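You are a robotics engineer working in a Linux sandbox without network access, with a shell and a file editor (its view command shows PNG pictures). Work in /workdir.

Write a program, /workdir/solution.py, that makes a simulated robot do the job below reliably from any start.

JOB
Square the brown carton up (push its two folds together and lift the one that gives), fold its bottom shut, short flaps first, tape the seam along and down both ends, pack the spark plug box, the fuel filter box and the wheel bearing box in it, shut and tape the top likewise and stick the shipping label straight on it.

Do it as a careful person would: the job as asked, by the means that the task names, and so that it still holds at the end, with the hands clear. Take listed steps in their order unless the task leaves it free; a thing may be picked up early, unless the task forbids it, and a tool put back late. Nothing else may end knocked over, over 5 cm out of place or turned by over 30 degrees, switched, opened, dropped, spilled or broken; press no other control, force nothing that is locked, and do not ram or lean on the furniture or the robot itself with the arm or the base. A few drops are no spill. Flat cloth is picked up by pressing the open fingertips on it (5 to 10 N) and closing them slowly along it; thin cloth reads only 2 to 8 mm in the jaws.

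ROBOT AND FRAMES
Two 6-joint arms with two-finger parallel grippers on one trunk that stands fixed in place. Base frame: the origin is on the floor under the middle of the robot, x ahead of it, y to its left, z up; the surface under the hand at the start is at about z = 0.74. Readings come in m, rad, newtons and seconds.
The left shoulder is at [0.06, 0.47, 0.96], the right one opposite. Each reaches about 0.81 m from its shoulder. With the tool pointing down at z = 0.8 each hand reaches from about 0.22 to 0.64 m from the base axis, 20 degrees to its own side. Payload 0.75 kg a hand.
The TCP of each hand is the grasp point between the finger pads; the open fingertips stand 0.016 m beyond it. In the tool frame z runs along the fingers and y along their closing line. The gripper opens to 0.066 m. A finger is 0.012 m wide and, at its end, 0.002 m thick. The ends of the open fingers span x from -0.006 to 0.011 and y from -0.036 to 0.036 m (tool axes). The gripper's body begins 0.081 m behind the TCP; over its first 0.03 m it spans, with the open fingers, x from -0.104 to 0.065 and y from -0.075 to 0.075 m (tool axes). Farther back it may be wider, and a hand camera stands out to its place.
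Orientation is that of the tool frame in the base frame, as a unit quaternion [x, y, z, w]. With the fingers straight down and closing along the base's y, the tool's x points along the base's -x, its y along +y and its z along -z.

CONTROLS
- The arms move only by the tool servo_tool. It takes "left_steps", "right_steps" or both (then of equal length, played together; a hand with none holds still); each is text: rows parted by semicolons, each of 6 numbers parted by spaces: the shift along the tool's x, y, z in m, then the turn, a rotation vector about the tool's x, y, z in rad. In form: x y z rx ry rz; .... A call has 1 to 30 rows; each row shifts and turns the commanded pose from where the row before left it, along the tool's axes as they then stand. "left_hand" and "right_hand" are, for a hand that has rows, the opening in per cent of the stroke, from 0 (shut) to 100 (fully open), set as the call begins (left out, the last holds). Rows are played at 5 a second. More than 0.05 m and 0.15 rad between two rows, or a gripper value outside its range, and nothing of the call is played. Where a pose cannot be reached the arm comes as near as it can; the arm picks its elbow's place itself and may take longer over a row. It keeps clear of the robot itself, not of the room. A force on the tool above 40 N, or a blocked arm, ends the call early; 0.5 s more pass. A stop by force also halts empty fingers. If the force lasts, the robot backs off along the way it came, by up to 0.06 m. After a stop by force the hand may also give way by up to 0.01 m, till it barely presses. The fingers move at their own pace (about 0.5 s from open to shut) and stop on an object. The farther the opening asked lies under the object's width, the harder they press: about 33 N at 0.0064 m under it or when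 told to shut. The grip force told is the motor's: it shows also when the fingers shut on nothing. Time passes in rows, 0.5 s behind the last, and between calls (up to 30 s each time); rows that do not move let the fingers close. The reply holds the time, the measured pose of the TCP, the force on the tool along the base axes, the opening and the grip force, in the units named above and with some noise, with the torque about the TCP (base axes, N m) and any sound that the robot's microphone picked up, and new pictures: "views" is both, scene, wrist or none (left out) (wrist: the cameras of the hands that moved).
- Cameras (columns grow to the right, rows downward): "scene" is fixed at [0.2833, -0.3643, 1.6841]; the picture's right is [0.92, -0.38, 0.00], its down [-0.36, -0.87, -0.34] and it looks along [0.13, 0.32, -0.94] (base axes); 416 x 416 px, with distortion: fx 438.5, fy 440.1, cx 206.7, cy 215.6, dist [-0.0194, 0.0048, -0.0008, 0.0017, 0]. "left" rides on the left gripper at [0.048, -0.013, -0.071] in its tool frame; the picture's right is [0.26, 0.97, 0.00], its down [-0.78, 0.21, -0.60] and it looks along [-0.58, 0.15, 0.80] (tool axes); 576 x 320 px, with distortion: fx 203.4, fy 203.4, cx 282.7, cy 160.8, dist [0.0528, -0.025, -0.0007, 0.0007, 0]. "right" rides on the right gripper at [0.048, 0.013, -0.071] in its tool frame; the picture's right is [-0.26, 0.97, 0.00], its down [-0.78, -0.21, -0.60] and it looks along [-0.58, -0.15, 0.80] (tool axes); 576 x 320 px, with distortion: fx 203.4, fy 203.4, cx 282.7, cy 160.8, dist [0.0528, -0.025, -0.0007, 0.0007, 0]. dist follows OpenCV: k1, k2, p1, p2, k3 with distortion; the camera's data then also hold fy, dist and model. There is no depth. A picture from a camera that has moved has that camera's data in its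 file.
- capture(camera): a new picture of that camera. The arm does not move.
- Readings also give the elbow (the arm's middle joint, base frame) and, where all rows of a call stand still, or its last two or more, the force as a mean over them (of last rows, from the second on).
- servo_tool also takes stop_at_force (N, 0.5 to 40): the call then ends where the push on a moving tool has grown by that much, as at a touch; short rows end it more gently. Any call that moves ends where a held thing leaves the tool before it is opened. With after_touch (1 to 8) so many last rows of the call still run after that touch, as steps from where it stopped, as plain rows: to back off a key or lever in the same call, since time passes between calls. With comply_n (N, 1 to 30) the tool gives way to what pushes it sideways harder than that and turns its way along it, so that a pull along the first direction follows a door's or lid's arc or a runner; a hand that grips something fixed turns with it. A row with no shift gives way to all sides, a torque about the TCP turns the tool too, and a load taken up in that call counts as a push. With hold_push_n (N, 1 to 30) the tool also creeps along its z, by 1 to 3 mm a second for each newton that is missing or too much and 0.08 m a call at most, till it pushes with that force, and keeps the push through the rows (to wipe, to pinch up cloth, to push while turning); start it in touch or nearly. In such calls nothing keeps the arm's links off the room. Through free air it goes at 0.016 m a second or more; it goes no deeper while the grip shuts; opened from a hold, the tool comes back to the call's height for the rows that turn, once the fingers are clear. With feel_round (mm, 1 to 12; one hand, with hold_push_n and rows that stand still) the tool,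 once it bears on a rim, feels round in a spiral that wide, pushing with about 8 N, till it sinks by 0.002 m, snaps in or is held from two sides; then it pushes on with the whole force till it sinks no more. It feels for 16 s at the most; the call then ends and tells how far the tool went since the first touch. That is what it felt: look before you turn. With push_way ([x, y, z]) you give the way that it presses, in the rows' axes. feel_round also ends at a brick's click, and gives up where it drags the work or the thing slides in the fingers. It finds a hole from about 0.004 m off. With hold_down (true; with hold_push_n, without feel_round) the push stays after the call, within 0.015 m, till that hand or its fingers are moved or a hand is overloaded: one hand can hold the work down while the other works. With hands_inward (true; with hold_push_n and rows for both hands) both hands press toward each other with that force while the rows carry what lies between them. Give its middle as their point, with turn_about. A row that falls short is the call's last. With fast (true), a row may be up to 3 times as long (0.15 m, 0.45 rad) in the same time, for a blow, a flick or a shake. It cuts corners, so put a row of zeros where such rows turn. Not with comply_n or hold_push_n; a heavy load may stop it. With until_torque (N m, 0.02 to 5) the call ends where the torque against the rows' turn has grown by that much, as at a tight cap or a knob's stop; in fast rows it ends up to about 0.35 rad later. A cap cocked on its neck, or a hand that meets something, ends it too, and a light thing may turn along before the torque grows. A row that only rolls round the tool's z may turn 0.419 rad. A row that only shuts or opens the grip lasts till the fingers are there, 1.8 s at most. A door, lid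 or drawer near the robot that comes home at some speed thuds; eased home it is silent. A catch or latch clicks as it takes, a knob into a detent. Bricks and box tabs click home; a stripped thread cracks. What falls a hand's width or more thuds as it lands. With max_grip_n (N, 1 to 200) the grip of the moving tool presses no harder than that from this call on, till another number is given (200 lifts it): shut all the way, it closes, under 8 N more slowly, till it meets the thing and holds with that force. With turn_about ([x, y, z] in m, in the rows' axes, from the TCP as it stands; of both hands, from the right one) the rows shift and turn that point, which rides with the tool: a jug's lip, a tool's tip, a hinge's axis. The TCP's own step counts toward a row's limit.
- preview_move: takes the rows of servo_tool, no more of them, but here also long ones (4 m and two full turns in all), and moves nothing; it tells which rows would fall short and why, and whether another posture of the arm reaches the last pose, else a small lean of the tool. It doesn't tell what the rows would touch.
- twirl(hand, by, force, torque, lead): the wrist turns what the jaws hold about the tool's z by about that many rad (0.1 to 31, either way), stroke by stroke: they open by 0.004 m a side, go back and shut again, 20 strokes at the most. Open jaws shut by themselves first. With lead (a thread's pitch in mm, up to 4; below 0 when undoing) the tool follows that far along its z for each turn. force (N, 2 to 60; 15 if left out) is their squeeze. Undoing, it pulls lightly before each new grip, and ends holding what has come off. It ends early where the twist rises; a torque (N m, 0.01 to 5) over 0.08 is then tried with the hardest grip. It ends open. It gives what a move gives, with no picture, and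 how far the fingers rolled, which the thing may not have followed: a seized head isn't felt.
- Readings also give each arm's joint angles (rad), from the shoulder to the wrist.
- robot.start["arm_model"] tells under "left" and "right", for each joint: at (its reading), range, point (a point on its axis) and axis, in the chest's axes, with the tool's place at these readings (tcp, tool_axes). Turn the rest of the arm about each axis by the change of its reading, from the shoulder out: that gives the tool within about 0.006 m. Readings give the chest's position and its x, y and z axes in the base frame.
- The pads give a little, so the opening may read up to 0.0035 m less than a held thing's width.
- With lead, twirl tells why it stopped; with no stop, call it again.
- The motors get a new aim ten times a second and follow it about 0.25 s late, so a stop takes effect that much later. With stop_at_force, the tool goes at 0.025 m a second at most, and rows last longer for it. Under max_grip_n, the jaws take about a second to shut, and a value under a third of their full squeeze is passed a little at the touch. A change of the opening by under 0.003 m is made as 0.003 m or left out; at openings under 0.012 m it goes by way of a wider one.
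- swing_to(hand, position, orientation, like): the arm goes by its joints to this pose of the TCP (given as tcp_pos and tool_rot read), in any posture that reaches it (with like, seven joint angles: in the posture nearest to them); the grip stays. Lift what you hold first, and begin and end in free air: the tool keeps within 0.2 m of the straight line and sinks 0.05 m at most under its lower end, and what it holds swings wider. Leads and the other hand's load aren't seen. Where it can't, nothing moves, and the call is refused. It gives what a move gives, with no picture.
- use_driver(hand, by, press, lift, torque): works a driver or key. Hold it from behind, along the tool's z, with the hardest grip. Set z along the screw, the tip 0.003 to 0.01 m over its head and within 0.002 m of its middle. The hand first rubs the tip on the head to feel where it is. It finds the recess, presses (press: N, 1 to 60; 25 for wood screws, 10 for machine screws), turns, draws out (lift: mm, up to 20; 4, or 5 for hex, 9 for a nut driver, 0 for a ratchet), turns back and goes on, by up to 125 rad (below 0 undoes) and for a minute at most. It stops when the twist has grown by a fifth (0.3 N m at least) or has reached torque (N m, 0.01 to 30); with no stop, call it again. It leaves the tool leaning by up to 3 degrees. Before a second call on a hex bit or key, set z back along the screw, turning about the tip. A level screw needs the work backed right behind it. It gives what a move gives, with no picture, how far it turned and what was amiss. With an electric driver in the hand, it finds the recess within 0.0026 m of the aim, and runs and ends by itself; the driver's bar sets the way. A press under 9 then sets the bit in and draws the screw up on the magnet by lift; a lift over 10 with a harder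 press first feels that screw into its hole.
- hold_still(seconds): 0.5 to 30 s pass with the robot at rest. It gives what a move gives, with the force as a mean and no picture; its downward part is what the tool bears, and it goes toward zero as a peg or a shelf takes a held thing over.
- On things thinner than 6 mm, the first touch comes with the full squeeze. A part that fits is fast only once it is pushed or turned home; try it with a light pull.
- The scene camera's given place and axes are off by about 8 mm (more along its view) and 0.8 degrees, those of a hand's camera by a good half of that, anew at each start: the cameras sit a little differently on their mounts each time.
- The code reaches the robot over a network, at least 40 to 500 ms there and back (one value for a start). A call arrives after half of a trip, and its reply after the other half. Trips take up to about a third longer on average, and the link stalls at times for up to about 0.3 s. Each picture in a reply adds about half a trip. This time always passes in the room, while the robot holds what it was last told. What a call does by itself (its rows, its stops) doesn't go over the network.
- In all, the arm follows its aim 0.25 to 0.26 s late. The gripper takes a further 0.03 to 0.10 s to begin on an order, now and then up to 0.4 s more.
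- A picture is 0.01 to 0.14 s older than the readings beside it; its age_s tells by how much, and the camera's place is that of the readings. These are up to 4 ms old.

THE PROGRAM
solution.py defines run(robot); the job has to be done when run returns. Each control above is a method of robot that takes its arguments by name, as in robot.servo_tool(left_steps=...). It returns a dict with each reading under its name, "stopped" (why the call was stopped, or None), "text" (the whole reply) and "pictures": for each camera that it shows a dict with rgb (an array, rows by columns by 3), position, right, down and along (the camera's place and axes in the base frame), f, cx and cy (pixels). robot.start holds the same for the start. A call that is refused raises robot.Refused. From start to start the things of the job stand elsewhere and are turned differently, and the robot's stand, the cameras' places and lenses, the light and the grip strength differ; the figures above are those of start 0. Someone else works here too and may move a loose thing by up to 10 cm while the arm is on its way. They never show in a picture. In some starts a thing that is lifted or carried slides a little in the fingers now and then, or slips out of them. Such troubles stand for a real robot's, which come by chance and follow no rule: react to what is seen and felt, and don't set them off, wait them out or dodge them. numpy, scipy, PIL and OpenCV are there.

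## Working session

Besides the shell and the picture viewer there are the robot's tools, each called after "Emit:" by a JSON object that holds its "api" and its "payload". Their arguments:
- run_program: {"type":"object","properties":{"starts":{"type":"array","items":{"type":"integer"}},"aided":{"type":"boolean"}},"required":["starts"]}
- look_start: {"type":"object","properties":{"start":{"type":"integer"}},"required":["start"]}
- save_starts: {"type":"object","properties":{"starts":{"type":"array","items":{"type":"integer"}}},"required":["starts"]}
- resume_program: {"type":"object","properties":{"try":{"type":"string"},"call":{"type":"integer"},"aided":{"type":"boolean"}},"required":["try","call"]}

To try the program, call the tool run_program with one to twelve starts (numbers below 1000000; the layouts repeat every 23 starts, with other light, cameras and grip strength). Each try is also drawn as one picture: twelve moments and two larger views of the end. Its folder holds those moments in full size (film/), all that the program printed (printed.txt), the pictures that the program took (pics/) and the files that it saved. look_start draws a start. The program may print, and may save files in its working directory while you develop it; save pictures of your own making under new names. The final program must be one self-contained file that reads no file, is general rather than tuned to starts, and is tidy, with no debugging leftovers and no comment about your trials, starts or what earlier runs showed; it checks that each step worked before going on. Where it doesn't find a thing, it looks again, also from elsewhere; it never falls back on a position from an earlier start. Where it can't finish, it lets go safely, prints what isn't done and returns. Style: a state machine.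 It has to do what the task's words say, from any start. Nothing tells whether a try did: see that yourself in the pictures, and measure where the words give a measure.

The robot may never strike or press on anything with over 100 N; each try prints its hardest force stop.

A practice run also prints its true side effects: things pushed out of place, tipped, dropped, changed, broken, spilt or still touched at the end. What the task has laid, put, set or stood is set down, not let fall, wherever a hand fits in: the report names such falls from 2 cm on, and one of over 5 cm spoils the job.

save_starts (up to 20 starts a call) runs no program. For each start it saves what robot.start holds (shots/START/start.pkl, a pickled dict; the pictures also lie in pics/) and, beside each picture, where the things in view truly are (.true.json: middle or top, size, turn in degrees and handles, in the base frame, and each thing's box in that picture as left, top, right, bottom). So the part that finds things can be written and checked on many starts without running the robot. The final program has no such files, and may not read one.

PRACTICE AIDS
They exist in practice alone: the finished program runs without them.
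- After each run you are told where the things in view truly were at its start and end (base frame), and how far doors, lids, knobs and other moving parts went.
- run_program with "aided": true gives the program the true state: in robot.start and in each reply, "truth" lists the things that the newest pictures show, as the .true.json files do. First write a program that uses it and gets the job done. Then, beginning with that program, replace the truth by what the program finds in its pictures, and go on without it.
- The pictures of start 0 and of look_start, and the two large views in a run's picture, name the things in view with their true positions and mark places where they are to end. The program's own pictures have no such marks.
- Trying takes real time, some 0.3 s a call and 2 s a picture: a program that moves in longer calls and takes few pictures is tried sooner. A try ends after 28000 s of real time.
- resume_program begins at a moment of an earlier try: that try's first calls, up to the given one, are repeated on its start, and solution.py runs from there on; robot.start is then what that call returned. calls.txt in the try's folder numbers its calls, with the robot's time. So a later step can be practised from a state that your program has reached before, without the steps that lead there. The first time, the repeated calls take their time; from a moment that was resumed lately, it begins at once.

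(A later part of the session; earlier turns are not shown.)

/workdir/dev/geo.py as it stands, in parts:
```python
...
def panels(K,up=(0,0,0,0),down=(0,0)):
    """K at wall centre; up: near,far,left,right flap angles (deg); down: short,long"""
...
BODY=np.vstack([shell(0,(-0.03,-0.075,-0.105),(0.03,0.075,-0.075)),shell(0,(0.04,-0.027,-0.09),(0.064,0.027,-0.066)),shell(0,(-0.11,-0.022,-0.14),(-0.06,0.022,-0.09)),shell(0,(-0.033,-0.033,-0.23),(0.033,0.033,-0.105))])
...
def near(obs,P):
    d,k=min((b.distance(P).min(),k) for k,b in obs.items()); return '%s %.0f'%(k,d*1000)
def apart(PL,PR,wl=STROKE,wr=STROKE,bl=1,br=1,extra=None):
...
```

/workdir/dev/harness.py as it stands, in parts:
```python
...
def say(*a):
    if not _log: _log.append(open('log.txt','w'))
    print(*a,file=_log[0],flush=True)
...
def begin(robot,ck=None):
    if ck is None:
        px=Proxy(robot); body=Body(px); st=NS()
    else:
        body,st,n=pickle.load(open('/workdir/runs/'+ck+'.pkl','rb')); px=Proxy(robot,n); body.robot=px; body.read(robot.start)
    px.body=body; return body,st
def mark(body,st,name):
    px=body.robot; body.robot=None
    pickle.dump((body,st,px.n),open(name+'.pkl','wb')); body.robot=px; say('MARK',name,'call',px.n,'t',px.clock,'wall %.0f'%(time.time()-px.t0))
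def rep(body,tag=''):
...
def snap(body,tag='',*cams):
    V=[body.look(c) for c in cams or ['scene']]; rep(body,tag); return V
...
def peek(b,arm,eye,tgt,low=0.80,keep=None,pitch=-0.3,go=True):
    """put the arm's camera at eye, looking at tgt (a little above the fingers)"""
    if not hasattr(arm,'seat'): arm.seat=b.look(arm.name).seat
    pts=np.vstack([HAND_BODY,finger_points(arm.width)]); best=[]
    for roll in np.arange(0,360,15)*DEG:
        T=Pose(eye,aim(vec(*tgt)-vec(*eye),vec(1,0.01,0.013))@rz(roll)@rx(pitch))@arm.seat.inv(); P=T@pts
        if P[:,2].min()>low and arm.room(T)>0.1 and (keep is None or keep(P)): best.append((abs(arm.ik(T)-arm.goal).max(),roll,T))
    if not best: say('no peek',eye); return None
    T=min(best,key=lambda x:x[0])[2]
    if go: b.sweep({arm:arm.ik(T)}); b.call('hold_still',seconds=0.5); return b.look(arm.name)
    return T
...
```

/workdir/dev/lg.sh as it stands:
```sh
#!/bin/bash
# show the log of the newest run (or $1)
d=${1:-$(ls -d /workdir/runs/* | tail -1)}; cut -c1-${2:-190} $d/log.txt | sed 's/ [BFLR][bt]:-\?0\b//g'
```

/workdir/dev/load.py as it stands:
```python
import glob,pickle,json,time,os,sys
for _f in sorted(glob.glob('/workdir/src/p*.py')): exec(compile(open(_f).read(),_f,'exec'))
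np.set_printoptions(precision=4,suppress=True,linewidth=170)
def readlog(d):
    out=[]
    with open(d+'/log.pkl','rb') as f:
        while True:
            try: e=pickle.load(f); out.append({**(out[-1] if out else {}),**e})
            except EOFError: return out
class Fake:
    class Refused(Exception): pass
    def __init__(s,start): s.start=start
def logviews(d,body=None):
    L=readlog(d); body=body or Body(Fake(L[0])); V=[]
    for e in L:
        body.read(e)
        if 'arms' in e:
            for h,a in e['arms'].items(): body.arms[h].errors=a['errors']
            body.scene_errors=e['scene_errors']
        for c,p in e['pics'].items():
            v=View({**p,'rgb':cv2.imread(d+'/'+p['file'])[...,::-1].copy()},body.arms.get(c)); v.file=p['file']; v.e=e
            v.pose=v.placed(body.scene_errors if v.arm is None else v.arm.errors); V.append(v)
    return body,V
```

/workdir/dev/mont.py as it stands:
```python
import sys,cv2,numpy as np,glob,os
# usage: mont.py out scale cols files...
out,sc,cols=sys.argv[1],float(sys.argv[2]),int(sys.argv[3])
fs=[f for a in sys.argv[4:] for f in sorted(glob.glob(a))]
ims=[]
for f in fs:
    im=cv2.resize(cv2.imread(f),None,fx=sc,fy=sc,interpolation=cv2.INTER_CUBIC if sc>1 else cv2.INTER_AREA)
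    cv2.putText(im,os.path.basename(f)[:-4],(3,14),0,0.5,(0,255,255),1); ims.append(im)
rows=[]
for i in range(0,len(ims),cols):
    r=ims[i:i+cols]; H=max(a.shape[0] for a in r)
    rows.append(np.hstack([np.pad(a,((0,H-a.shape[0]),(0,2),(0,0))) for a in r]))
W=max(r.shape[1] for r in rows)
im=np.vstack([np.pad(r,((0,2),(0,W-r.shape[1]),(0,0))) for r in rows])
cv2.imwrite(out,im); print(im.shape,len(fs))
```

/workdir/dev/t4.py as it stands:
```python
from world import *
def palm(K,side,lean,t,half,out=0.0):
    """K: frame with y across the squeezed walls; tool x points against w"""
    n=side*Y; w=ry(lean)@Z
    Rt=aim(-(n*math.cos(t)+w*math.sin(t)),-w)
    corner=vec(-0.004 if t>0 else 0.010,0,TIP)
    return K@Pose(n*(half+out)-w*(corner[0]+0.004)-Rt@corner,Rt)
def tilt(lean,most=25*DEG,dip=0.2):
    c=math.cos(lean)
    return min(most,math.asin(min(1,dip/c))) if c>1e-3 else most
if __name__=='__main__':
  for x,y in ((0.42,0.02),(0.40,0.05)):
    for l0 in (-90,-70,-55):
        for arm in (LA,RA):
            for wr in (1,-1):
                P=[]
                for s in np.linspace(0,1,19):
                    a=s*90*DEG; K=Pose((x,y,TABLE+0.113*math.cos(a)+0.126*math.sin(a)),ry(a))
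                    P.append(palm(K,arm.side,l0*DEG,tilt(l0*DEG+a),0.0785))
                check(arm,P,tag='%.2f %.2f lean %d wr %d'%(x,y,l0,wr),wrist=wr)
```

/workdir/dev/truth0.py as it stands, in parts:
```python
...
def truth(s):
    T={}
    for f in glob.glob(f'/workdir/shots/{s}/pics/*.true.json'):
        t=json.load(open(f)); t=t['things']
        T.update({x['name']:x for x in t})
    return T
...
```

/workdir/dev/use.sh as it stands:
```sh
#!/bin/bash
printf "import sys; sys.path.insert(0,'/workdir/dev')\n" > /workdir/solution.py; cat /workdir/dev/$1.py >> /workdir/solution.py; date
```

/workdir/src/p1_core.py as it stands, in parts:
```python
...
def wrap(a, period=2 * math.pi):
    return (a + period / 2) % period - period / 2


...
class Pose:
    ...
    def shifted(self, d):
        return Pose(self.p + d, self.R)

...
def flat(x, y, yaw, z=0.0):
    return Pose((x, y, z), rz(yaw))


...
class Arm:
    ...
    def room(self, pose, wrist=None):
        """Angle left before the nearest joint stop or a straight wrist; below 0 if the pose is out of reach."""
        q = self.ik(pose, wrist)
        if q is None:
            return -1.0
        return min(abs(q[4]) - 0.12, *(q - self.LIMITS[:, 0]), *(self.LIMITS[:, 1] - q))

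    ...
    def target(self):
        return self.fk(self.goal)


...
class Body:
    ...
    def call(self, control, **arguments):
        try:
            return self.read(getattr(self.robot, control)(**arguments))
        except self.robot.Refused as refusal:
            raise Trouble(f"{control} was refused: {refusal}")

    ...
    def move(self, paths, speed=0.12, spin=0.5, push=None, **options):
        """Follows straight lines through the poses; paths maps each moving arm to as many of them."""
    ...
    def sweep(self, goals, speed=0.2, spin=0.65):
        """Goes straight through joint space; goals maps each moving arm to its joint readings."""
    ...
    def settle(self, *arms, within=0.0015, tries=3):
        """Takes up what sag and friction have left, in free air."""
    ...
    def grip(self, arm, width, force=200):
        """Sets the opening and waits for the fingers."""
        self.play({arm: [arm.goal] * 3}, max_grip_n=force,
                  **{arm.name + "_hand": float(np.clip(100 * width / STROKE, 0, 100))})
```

View /workdir/v/a.png

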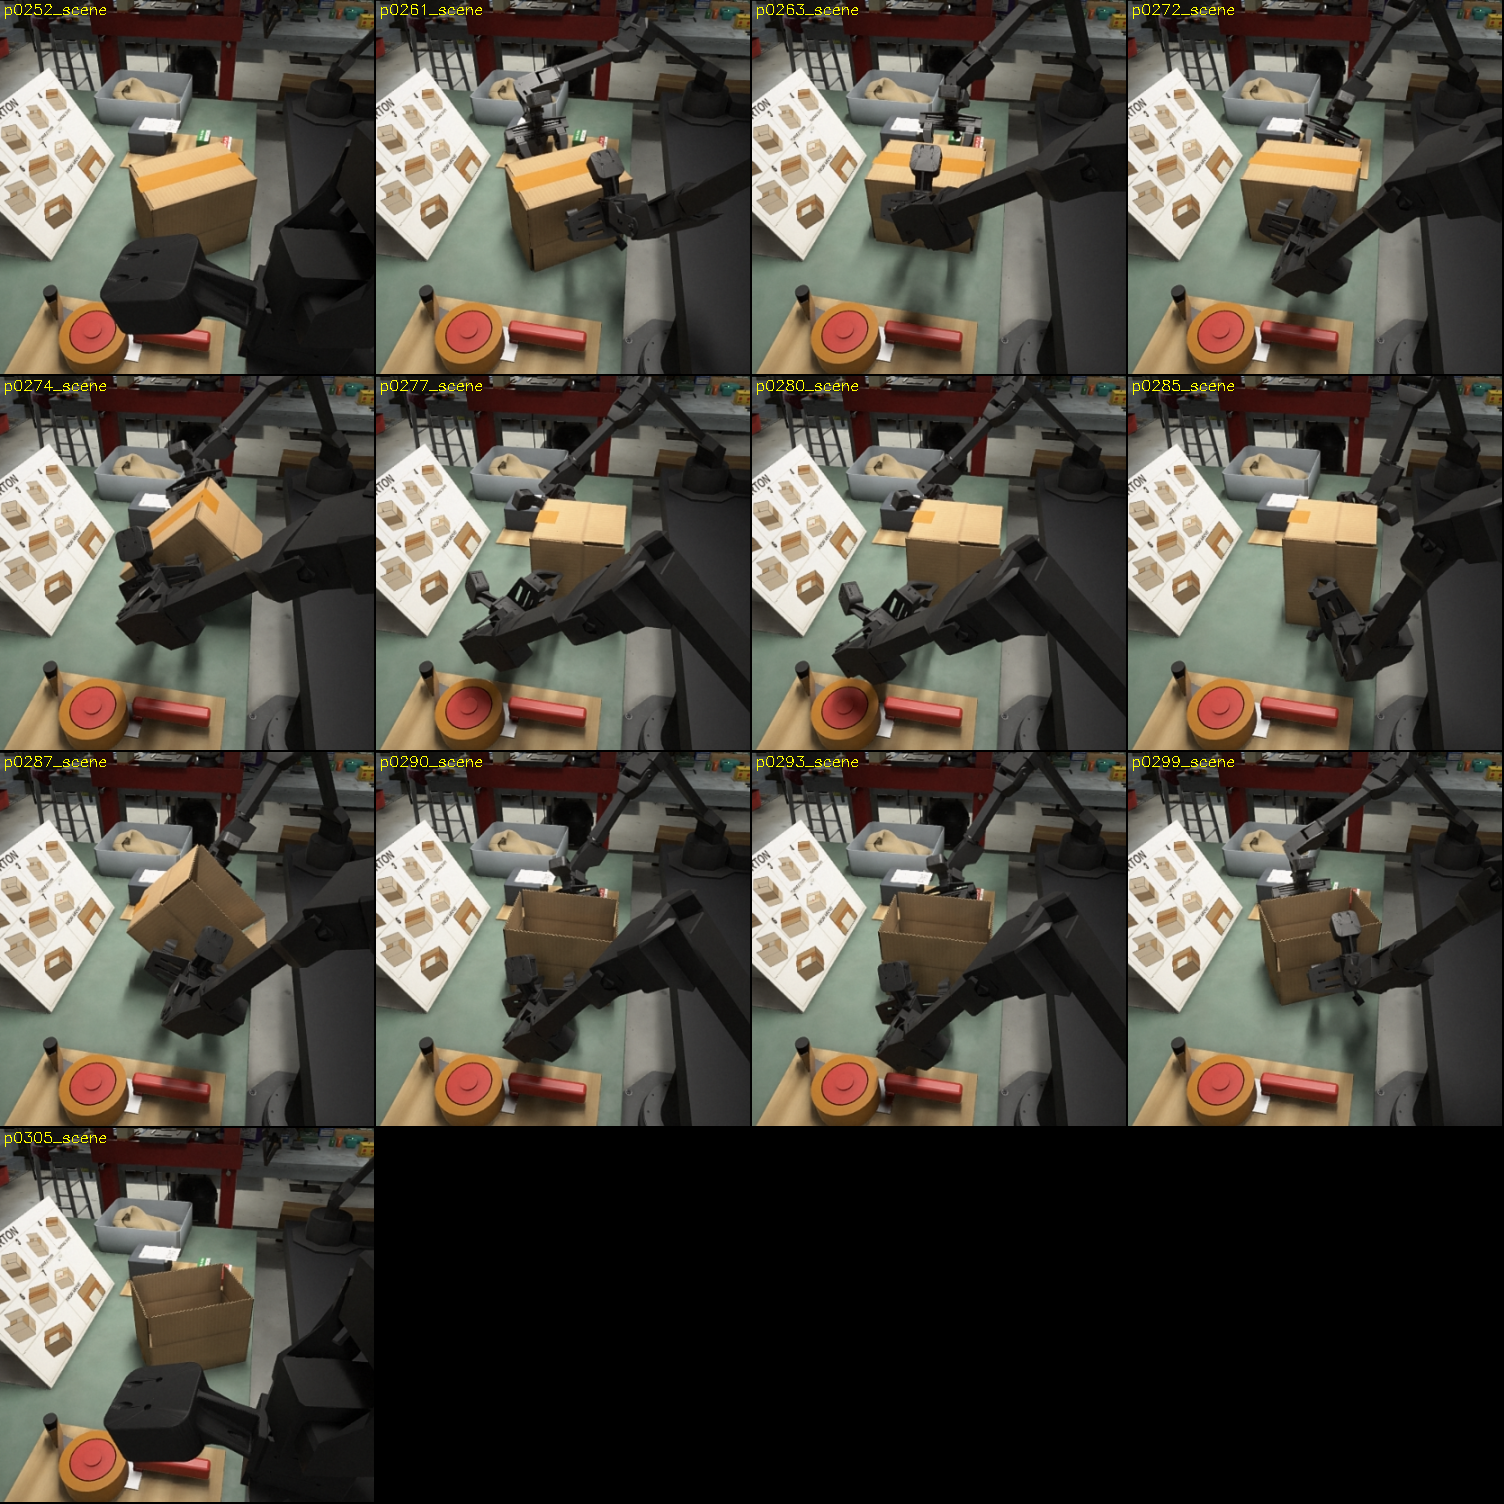

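```bash
cd /workdir; python3 - <<'E'
import sys; sys.path.insert(0,'dev')
from load import *
L=readlog('runs/064_start20')
for e in L:
    if e['n'] in (263,293,299):
        T={t['name']:t for t in e['truth']}
        c=T['brown carton']; K=flat(*c['centre'][:2],wrap(c['yaw']*DEG,math.pi),c['centre'][2])
        print(e['n'],c)
        for n,t in T.items():
            if n.startswith('brown carton '): print('   ',n[13:],*[(k,((K.inv()@vec(*t[k]))*1000).round(1).tolist()) for k in ('centre','pivot','top') if k in t],t.get('now'),t.get('size'))
E
```

```text
263 {'name': 'brown carton', 'centre': [0.445, 0.094, 0.866], 'size': [0.22, 0.101, 0.004], 'yaw': 180.0, 'tilt': 90, 'foot_top_z': [0.816, 0.917]}
    inside ('top', [0.0, -77.0, 45.0]) None [0.208, 0.138]
    back wall ('centre', [-7.0, -154.0, 0.0]) ('pivot', [-117.0, -151.0, 0.0]) 92.6 None
    back bottom flap ('centre', [-7.0, -116.0, 51.0]) ('pivot', [-7.0, -154.0, 51.0]) 90.4 None
    front bottom flap ('centre', [0.0, -38.0, 51.0]) ('pivot', [0.0, 0.0, 51.0]) 90.5 None
    back top flap ('centre', [-7.0, -153.0, -88.0]) ('pivot', [-7.0, -154.0, -50.0]) 0.6 None
    front top flap ('centre', [0.0, -1.0, -88.0]) ('pivot', [0.0, 0.0, -50.0]) 1.2 None
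    right bottom flap ('centre', [-77.0, -78.0, 43.0]) ('pivot', [-115.0, -76.0, 47.0]) 96.5 None
    right wall ('centre', [-115.0, -77.0, 0.0]) ('pivot', [-110.0, -2.0, 0.0]) 87.5 None
    left bottom flap ('centre', [71.0, -76.0, 40.0]) ('pivot', [108.0, -78.0, 47.0]) 100.5 None
    right top flap ('centre', [-115.0, -76.0, -84.0]) ('pivot', [-115.0, -76.0, -46.0]) 0.1 None
    left wall ('centre', [108.0, -78.0, 0.0]) ('pivot', [103.0, -152.0, 0.0]) 87.5 None
    left top flap ('centre', [108.0, -77.0, -84.0]) ('pivot', [108.0, -78.0, -46.0]) 0.0 None
293 {'name': 'brown carton', 'centre': [0.417, 0.095, 0.792], 'size': [0.22, 0.101, 0.004], 'yaw': -1.0, 'tilt': 90, 'foot_top_z': [0.742, 0.843]}
    back wall ('centre', [7.7, -153.9, 0.0]) ('pivot', [117.7, -151.0, 0.0]) 92.5 None
    back top flap ('centre', [7.7, -152.9, 89.0]) ('pivot', [7.7, -153.9, 51.0]) 0.5 None
    front top flap ('centre', [0.0, -1.0, 89.0]) ('pivot', [0.0, 0.0, 51.0]) 1.2 None
    front bottom flap ('centre', [0.7, -38.0, -50.0]) ('pivot', [0.0, 0.0, -50.0]) 90.5 None
    back bottom flap ('centre', [7.0, -114.9, -50.0]) ('pivot', [7.7, -153.9, -50.0]) 90.4 None
    right wall ('centre', [115.3, -76.0, 0.0]) ('pivot', [110.0, -1.1, 0.0]) 87.5 None
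    right top flap ('centre', [115.3, -76.0, 85.0]) ('pivot', [115.3, -76.0, 47.0]) 0.1 None
    left top flap ('centre', [-106.7, -77.9, 85.0]) ('pivot', [-107.7, -77.9, 47.0]) 1.3 None
299 {'name': 'brown carton', 'centre': [0.379, 0.069, 0.792], 'size': [0.22, 0.101, 0.004], 'yaw': 27.0, 'tilt': 90, 'foot_top_z': [0.742, 0.843]}
    back wall ('centre', [4.6, -153.9, 0.0]) ('pivot', [115.6, -152.0, 0.0]) 92.5 None
    front top flap ('centre', [-0.5, -0.9, 89.0]) ('pivot', [0.0, 0.0, 51.0]) 1.2 None
    back top flap ('centre', [5.1, -153.0, 89.0]) ('pivot', [4.6, -153.9, 51.0]) 0.5 None
    front bottom flap ('centre', [-0.3, -38.0, -50.0]) ('pivot', [0.0, 0.0, -50.0]) 90.5 None
    back bottom flap ('centre', [5.4, -115.0, -50.0]) ('pivot', [4.6, -153.9, -50.0]) 90.4 None
    right bottom flap ('centre', [75.4, -78.8, -44.0]) ('pivot', [114.4, -77.3, -46.0]) 93.2 None
    left top flap ('centre', [-108.4, -76.1, 85.0]) ('pivot', [-109.7, -76.5, 47.0]) 1.3 None
    right wall ('centre', [114.4, -77.3, 0.0]) ('pivot', [110.0, -2.2, 0.0]) 87.5 None
    right top flap ('centre', [114.4, -77.3, 85.0]) ('pivot', [114.4, -77.3, 47.0]) 0.1 None
```

```bash
cd /workdir; cat >> dev/steps.py <<'E'
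def splay(K,side,a,r=0.058,tau=25):
    a*=DEG; way=vec(0,side*math.sin(a),math.cos(a)); n=vec(0,-side*math.cos(a),math.sin(a))
    R=aim(vec(0,-side*math.sin(tau*DEG),-math.cos(tau*DEG)),side*Y)
    gap=0.00175+(0.075-r)*max(0,math.tan((tau+16)*DEG-a))
    return K@Pose(vec(0,side*0.077,0.0505)+r*way+gap*n-R@vec(0.010,0,TIP),R),K.R@(-n*0.25/r)
def pinch(B,yaw,lean,along=0.0,depth=0.011):
    """B: frame on the middle of the box's top"""
    F=B@Pose(R=rz(yaw*DEG))
    return F@Pose((along,0,-depth),ry(-lean*DEG)@DOWN)@Pose((-0.004,0,-TIP))
E
cat > dev/t27.py <<'E'
from steps import *
K=flat(0.416,0.0015,27*DEG,0.7923)
for a in (-8,0,30,60,110):
    P={s:splay(K,s,a)[0] for s in (1,-1)}; O=panels(K,(0,0,-max(a,0),-max(a,0)))
    print(a,[(near(O,P[r.side]@BODY),round(r.room(P[r.side])/DEG),(r.ik(P[r.side])/DEG).round()) for r in (LA,RA)],'apart %.0f'%(1000*apart(P[1],P[-1])))
O=panels(K,(0,0,-55,-55))
for n,h,x,y,lean,al in (('red',0.026,0.024,0.014,10,-0.01),('green',0.034,0.018,-0.026,10,-0.004),('blue',0.024,-0.046,0,0,0.008)):
    P=pinch(K@Pose((x,y,-0.0448+h)),0,lean,al); print(n,near(O,P@BODY),near(O,P.shifted(0.05*Z)@BODY),round(RA.room(P)/DEG),round(RA.room(P.shifted(0.18*Z))/DEG),(RA.ik(P)/DEG).round())
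for s in range(21):
    T=truth(s); print(s,[(T[n]['centre'][:2],T[n]['yaw']) if n in T else None for n in ('spark plug box','fuel filter box','wheel bearing box','shipping label')])
E
python3 dev/t27.py
```

```text
-8 [('leftF 51', 38, array([ 50.,  25.,  86.,   8.,  45., -18.])), ('rightF 51', 27, array([ 41.,  43.,  54.,  25.,  77., -81.]))] apart 0
0 [('leftF 62', 37, array([ 50.,  23.,  89.,   8.,  44., -18.])), ('rightF 62', 28, array([ 39.,  42.,  55.,  25.,  78., -82.]))] apart 2
30 [('leftF 70', 32, array([ 48.,  16., 101.,  10.,  39., -21.])), ('rightF 70', 29, array([ 35.,  41.,  59.,  25.,  77., -87.]))] apart 75
60 [('leftF 73', 27, array([ 47.,  14., 108.,  12.,  34., -24.])), ('rightF 73', 29, array([ 32.,  41.,  63.,  26.,  75., -91.]))] apart 125
110 [('nearF 72', 18, array([ 47.,  19., 112.,  16.,  25., -29.])), ('farF 72', 25, array([ 32.,  45.,  66.,  27.,  69., -95.]))] apart 136
red leftF -2 farF 22 9 -57 [55. 61. 45. -5. 66. 30.]
green rightF -1 farF 30 15 18 [51. 55. 55. -5. 61. 26.]
blue leftF 7 nearF 12 15 22 [54. 55. 56.  0. 69. 27.]
0 [([0.336, -0.331], -89.0), ([0.412, -0.354], -89.0), ([0.414, -0.244], -89.0), ([0.541, -0.316], -89.0)]
1 [([0.283, -0.351], -91.0), ([0.357, -0.376], -91.0), ([0.363, -0.267], -91.0), ([0.488, -0.343], -91.0)]
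2 [([0.366, -0.309], -91.0), ([0.44, -0.336], -91.0), ([0.447, -0.226], -91.0), ([0.571, -0.303], -91.0)]
3 [([0.29, -0.354], -95.0), ([0.363, -0.385], -95.0), ([0.377, -0.276], -95.0), ([0.495, -0.361], -95.0)]
4 [([0.299, -0.354], -88.0), ([0.374, -0.377], -88.0), ([0.376, -0.267], -88.0), ([0.503, -0.338], -88.0)]
5 [([0.339, -0.328], -88.0), ([0.415, -0.351], -88.0), ([0.416, -0.241], -88.0), ([0.544, -0.312], -88.0)]
6 [([0.364, -0.306], -89.0), ([0.44, -0.33], -89.0), ([0.442, -0.22], -89.0), ([0.569, -0.292], -89.0)]
7 [([0.339, -0.31], -88.0), ([0.415, -0.332], -88.0), ([0.416, -0.222], -88.0), ([0.544, -0.292], -88.0)]
8 [([0.349, -0.247], -176.0), ([0.329, -0.324], -176.0), ([0.439, -0.322], -176.0), ([0.372, -0.451], -176.0)]
9 [([0.339, -0.313], -88.0), ([0.414, -0.336], -88.0), ([0.416, -0.226], -88.0), ([0.543, -0.296], -88.0)]
10 [([0.364, -0.362], -92.0), ([0.438, -0.389], -92.0), ([0.447, -0.28], -92.0), ([0.57, -0.359], -92.0)]
11 [([0.305, -0.307], -86.0), ([0.382, -0.327], -86.0), ([0.379, -0.217], -86.0), ([0.509, -0.282], -86.0)]
12 [([0.286, -0.316], -88.0), ([0.362, -0.338], -88.0), ([0.363, -0.228], -88.0), ([0.491, -0.299], -88.0)]
13 [([0.35, -0.306], -92.0), ([0.424, -0.334], -92.0), ([0.434, -0.224], -92.0), ([0.555, -0.304], -92.0)]
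14 [([0.346, -0.32], -92.0), ([0.42, -0.347], -92.0), ([0.428, -0.238], -92.0), ([0.551, -0.316], -92.0)]
15 [([0.362, -0.313], -86.0), ([0.438, -0.334], -86.0), ([0.436, -0.224], -86.0), ([0.566, -0.291], -86.0)]
16 [([0.361, -0.302], -90.0), ([0.436, -0.327], -90.0), ([0.44, -0.217], -90.0), ([0.566, -0.291], -90.0)]
17 [([0.357, -0.323], -88.0), ([0.433, -0.345], -88.0), ([0.434, -0.235], -88.0), ([0.562, -0.306], -88.0)]
18 [([0.295, -0.321], -88.0), ([0.371, -0.343], -88.0), ([0.371, -0.232], -88.0), ([0.499, -0.302], -88.0)]
19 [([0.305, -0.31], -91.0), ([0.379, -0.336], -91.0), ([0.386, -0.227], -91.0), ([0.51, -0.304], -91.0)]
20 [([0.355, -0.325], -90.0), ([0.43, -0.35], -90.0), ([0.435, -0.24], -90.0), ([0.56, -0.315], -90.0)]
```

```bash
cd /workdir; sed -i 's/def splay(K,side,a,r=0.058,tau=25)/def splay(K,side,a,r=0.058,tau=33)/' dev/steps.py; cat > dev/e33.py <<'E'
from harness import *
from steps import *
@guarded
def run(robot):
    b,st=begin(robot,'064_start20/rest'); L,R=b.left,b.right; P=(L,R); snap(b)
    K=flat(0.416,0.0015,27*DEG,0.7923)
    S=lambda a,x:splay(K,a.side,x)[0]
    b.sweep({a:a.ik(S(a,-3).shifted(0.06*Z+0.08*a.side*K.R[:,1]),1) for a in P})
    b.move({a:[S(a,-3).shifted(0.04*Z),S(a,-3)] for a in P},speed=0.06); b.settle(*P); snap(b,'in')
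    for A in ((5,15,30,45,60),(75,90,105,115)):
        b.move({a:[S(a,x) for x in A] for a in P},speed=0.04,push={a:[splay(K,a.side,x)[1] for x in A] for a in P}); snap(b,str(A))
    b.call('hold_still',seconds=2)
    b.move({a:[S(a,x) for x in (90,65,45,25)] for a in P},speed=0.06,push={a:0*Z for a in P})
    b.move({a:a.target.shifted(0.07*Z) for a in P}); b.sweep({a:REST for a in P}); snap(b,'splayed'); mark(b,st,'splayed')
    T=b.robot.truth
    for n,h,w,x,y,lean,al,yaw in (('spark plug box',0.026,0.026,0.024,0.012,10,-0.01,90),('fuel filter box',0.034,0.036,0.018,-0.028,10,-0.004,90),('wheel bearing box',0.024,0.048,-0.046,0,0,0.008,-90)):
        B=flat(*T[n]['centre'][:2],-yaw*DEG if n[0]!='w' else 0,BOARD_TOP+h)
        g=pinch(B,0,lean,al); p=pinch(K@Pose((x,y,-0.0448+h+0.002)),0,lean,al); top=pinch(K@Pose((x/2,-0.015,0.125+h)),0,lean,al)
        say(n,near(panels(K,(0,0,-58,-58)),np.vstack([g.shifted(d*Z)@BODY for d in (0,0.03,0.06)])))
        b.sweep({R:R.ik(g.shifted(0.13*Z))}); b.move({R:g.shifted(0.03*Z)},right_hand=min(100,(w+0.02)/STROKE*100)); b.settle(R); b.move({R:g},speed=0.05); b.settle(R)
        b.grip(R,0,12); b.call('hold_still',seconds=0.7); rep(b,'grip')
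        b.move({R:g.shifted(0.03*Z)},speed=0.05); b.move({R:[g.shifted(0.17*Z),top]}); b.settle(R); snap(b,'top','scene','right')
        b.move({R:[p.shifted(0.09*Z),p.shifted(0.025*Z)]},speed=0.07); rep(b,'near'); b.move({R:p},speed=0.03); snap(b,'down','scene','right')
        b.grip(R,R.width+0.009,12); rep(b,'open'); b.move({R:[p.shifted(0.09*Z),top.shifted(-0.01*Z)]},speed=0.08); snap(b,'out','right')
        t=b.robot.fresh.get(n); say('   ',t and ((K.inv()@vec(*t['centre'])).round(4),t['yaw'],t['tilt']))
        b.move({R:top.shifted(-0.12*Y)}); mark(b,st,n[:4])
    b.sweep({R:REST}); snap(b,'packed'); mark(b,st,'packed')
E
dev/use.sh e33
```

```text
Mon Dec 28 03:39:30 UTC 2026
```

Emit:
{"api": "resume_program", "payload": {"try": "064_start20", "call": 305, "aided": true}}

```text
start 20: the program ran to its end; ended at 637 s after 81 calls; force stops 0; side effects: none; picture: runs/065_start20/film.png
truly, at the start (base frame, m): brown carton middle [0.465, 0.105, 0.742], turned -90.0 degrees; spark plug box middle [0.355, -0.325, 0.759], turned -90.0 degrees; brown carton inside top [0.42, 0.105, 0.818], turned -90.0 degrees; fuel filter box middle [0.43, -0.35, 0.763], turned -90.0 degrees; wheel bearing box middle [0.435, -0.24, 0.758], turned -90.0 degrees; shipping label middle [0.56, -0.315, 0.821], turned -90.0 degrees; spares board middle [0.48, -0.295, 0.743], turned -90.0 degrees; label feeder middle [0.586, -0.315, 0.783], turned -90.0 degrees; brown carton left bottom flap middle [0.38, 0.14, 0.748], turned to 0.0 degrees (shut 90.0, open 0.0); brown carton front bottom flap middle [0.376, 0.105, 0.742], turned to 0.0 degrees (shut 90.0, open 0.0); brown carton left wall middle [0.465, 0.14, 0.748], turned to 2.0 degrees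 (shut 90.0, open 0.0); brown carton back bottom flap middle [0.376, -0.045, 0.751], turned to 0.0 degrees (shut 90.0, open 0.0); brown carton back wall middle [0.465, -0.045, 0.751], turned to 178.0 degrees (shut 90.0, open 0.0); brown carton right bottom flap middle [0.38, -0.08, 0.744], turned to -0.0 degrees (shut 90.0, open 0.0); brown carton left top flap middle [0.55, 0.14, 0.748], turned to 0.0 degrees (shut 90.0, open 0.0); brown carton front top flap middle [0.554, 0.105, 0.742], turned to 0.0 degrees (shut 90.0, open 0.0)
truly, at the end (base frame, m): brown carton middle [0.382, 0.066, 0.792], turned 27.0 degrees; spark plug box middle [0.436, 0.02, 0.76], turned 26.0 degrees; fuel filter box middle [0.449, -0.017, 0.763], turned 27.0 degrees; wheel bearing box middle [0.381, -0.018, 0.772], turned -63.0 degrees; shipping label middle [0.56, -0.315, 0.821], turned -90.0 degrees; red tape gun middle [0.482, 0.338, 0.775], turned 0.0 degrees; tape gun board middle [0.48, 0.34, 0.743], turned -90.0 degrees; spares board middle [0.48, -0.295, 0.743], turned -90.0 degrees
truly, parts that move: brown carton left bottom flap turns from 90 (shut) to 0 (open) degrees: 0 at the start, 0 to 100.6 on the way, 90 at the end; brown carton front bottom flap turns from 90 (shut) to 0 (open) degrees: 0 at the start, 0 to 90.5 on the way, 90.4 at the end; brown carton left wall turns from 90 (shut) to 0 (open) degrees: 2 at the start, 2 to 87.5 on the way, 87.5 at the end; brown carton back bottom flap turns from 90 (shut) to 0 (open) degrees: 0 at the start, 0 to 90.4 on the way, 90.3 at the end; brown carton back wall turns from 90 (shut) to 0 (open) degrees: 178 at the start, 92.5 to 178 on the way, 92.5 at the end; brown carton right bottom flap turns from 90 (shut)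 to 0 (open) degrees: -0 at the start, -0 to 96.6 on the way, 90.1 at the end; brown carton left top flap turns from 90 (shut) to 0 (open) degrees: 0 at the start, 0 to 1.3 on the way, 1.3 at the end; brown carton front top flap turns from 90 (shut) to 0 (open) degrees: 0 at the start, -114.7 to 2 on the way, -64.6 at the end
```

```bash
cd /workdir; dev/lg.sh "" 200; d=$(ls -d runs/* | tail -1); python3 dev/mont.py v/a.png 0.9 4 "$d/p0*_scene.png";  python3 dev/mont.py v/b.png 0.8 3 "$d/p0*_right.png"
```

```text
306  l e[-1, -1, 1] F[0, 0, -5] w66 r e[-1, -2, 0] F[7, -1, 2] w66 |  C[0.379, 0.069, 0.792] y27 t90
312 in l e[1, 0, -2] F[2, -1, 4] w66 r e[-1, 1, 2] F[-1, -1, -5] w66 |  Bb:90 Bw:92 Ft:1 Lt:1 Lw:88 Rb:93 Rw:88 C[0.379, 0.069, 0.792] y27 t90
314 (5, 15, 30, 45, 60) l e[1, -2, 4] F[8, -10, 3] w66 r e[-3, 3, 2] F[0, 5, 8] w66 |  Bb:90 Bt:-56 Bw:92 Ft:-54 Lb:97 Lt:1 Rb:93 Rw:88 C[0.378, 0.067, 0.792] y26 t90
316 (75, 90, 105, 115) l e[1, 1, -1] F[-6, 8, 7] w66 r e[-1, 1, 1] F[3, 0, 8] w66 |  Bb:90 Bt:-114 Bw:92 Ft:-114 Lb:97 Lt:1 Lw:88 Rb:93 Rw:88 C[0.378, 0.067, 0.792] y26 t90
321 splayed l e[0, -2, 0] F[8, 1, 4] w66 r e[-1, 0, 1] F[6, -1, 4] w66 |  C[0.378, 0.066, 0.792] y26 t90
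MARK splayed call 321 t 531.2 wall 32
spark plug box rightF 66
331 grip l e[-3, -2, -1] F[5, 1, 0] w66 r e[1, 3, 2] F[3, 2, 0] w25 |  Bb:90 Bt:-65 Bw:92 Lb:97 Lt:1 Lw:88 Rb:93 Rw:88 C[0.378, 0.066, 0.792] y26 t90
336 top l e[-3, -2, -1] F[2, 1, 0] w66 r e[-1, 1, 0] F[-12, -17, -5] w25 |  Bb:90 Bt:-65 Bw:92 Fb:90 Ft:-65 Lb:97 Lt:1 Lw:88 Rb:93 Rw:88 C[0.378, 0.066, 0.792] y26 t90
337 near l e[-3, -2, -1] F[3, 0, 0] w66 r e[0, 1, -1] F[2, 3, 3] w25 |  Bb:90 Bt:-65 Bw:92 Fb:90 Ft:-65 Lb:97 Lt:1 Lw:88 Rb:93 Rw:88 C[0.378, 0.066, 0.792] y26 t90
340 down l e[-3, -2, -1] F[3, 2, 0] w66 r e[0, 1, 0] F[2, 3, 3] w25 |  Bb:90 Bt:-65 Bw:92 Fb:90 Ft:-65 Lb:97 Lt:1 Lw:88 Rb:91 Rw:88 C[0.378, 0.066, 0.792] y26 t90
341 open l e[-3, -2, -1] F[2, 0, 0] w66 r e[0, 1, -1] F[6, 8, 0] w34 |  Bb:90 Bt:-65 Bw:92 Fb:90 Ft:-65 Lb:97 Lt:1 Lw:88 Rb:91 Rw:88 C[0.378, 0.066, 0.792] y26 t90
343 out l e[-3, -2, 0] F[2, 1, 0] w66 r e[0, 2, 1] F[12, 16, 0] w34 |  Bb:90 Bt:-65 Bw:92 Fb:90 Ft:-65 Lb:97 Lt:1 Lw:88 Rb:91 Rw:88 C[0.378, 0.066, 0.792] y26 t90
    (array([ 0.0213,  0.0088, -0.0323]), 26.0, 4)
MARK spar call 344 t 568.6 wall 73
fuel filter box rightF 99
350 grip l e[-4, -2, 0] F[2, 2, 0] w66 r e[-1, 0, -3] F[-1, 1, 6] w35 |  Bb:90 Bt:-65 Bw:92 Fb:90 Lb:97 Lt:1 Lw:88 C[0.378, 0.066, 0.792] y26 t90
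355 top l e[-4, -2, 0] F[1, 0, 1] w66 r e[-1, 1, -1] F[-11, -15, -5] w35 |  Bb:90 Bt:-65 Bw:92 Fb:90 Ft:-65 Lt:1 Lw:88 Rb:91 Rw:88 C[0.378, 0.066, 0.792] y26 t90
356 near l e[-4, -2, 0] F[2, 1, 0] w66 r e[0, 1, 0] F[2, 1, 3] w35 |  Bb:90 Bt:-65 Bw:92 Fb:90 Lb:97 Lt:1 Lw:88 Rb:91 Rw:88 C[0.378, 0.066, 0.792] y26 t90
359 down l e[-4, -2, 0] F[1, 0, 0] w66 r e[0, 1, -1] F[3, 3, 3] w35 |  Bb:90 Bt:-65 Bw:92 Fb:90 Ft:-65 Lb:97 Lt:1 Lw:88 Rb:91 Rw:88 C[0.378, 0.066, 0.792] y26 t90
360 open l e[-4, -2, 0] F[1, 0, 0] w66 r e[-1, 0, -2] F[-6, -6, -1] w44 |  Bb:90 Bt:-65 Bw:92 Fb:90 Ft:-65 Lb:97 Lt:1 Lw:88 Rb:90 Rw:88 C[0.379, 0.063, 0.792] y27 t90
362 out l e[-4, -2, 0] F[1, 1, 0] w66 r e[0, 2, 1] F[1, -1, -5] w44 |  Bb:90 Bt:-65 Bw:92 Fb:90 Ft:-65 Lb:97 Lt:1 Lw:88 Rb:90 Rw:88 C[0.379, 0.062, 0.792] y27 t90
    (array([ 0.0134, -0.0332, -0.0293]), 27.0, 4)
MARK fuel call 363 t 602.1 wall 111
wheel bearing box rightF 8
369 grip l e[-4, -2, 0] F[1, 0, 0] w66 r e[0, 0, -2] F[0, 1, 6] w48 |  Bb:90 Bt:-65 Bw:92 Fb:90 Lb:97 Lt:1 Lw:88 Rb:90 Rw:88 C[0.379, 0.062, 0.792] y27 t90
376 top l e[-4, -2, 0] F[1, 0, 0] w66 r e[1, 0, 4] F[13, 17, 2] w48 |  Bb:90 Bt:-65 Bw:92 Fb:90 Ft:-65 Lb:97 Lt:1 Lw:88 Rb:90 Rw:88 C[0.379, 0.062, 0.792] y27 t90
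377 near l e[-4, -2, 0] F[-1, 0, 0] w66 r e[1, 1, 0] F[2, 2, 4] w48 |  Bb:90 Bt:-65 Bw:92 Fb:90 Ft:-65 Lb:97 Lt:1 Lw:88 Rb:90 Rw:88 C[0.379, 0.062, 0.792] y27 t90
380 down l e[-4, -2, 0] F[1, 0, 0] w66 r e[3, 3, 10] F[-1, -2, 13] w48 |  Bb:90 Bt:-64 Bw:92 Fb:90 Ft:-65 Lb:90 Lt:1 Lw:88 Rb:90 Rw:88 C[0.382, 0.066, 0.792] y27 t90
381 open l e[-4, -2, 0] F[1, 0, -1] w66 r e[2, 3, 10] F[-5, -8, 0] w57 |  Bb:90 Bt:-64 Bw:92 Fb:90 Ft:-65 Lb:90 Lt:1 Lw:88 Rb:90 Rw:88 C[0.382, 0.066, 0.792] y27 t90
383 out l e[-4, -2, 0] F[2, 1, 0] w66 r e[1, 0, 1] F[-13, -16, -4] w57 |  Bb:90 Bt:-64 Bw:92 Fb:90 Ft:-65 Lb:90 Lt:1 Lw:88 Rw:88 C[0.382, 0.066, 0.792] y27 t90
    (array([-0.04  , -0.0015, -0.0203]), -63.0, 40)
MARK whee call 384 t 633.0 wall 148
386 packed l e[-4, -2, 1] F[0, 1, 0] w66 r e[3, 1, 5] F[7, 0, 3] w57 |  C[0.382, 0.066, 0.792] y27 t90
MARK packed call 386 t 636.8 wall 152
(1504, 1504, 3) 13
(774, 1389, 3) 9
```

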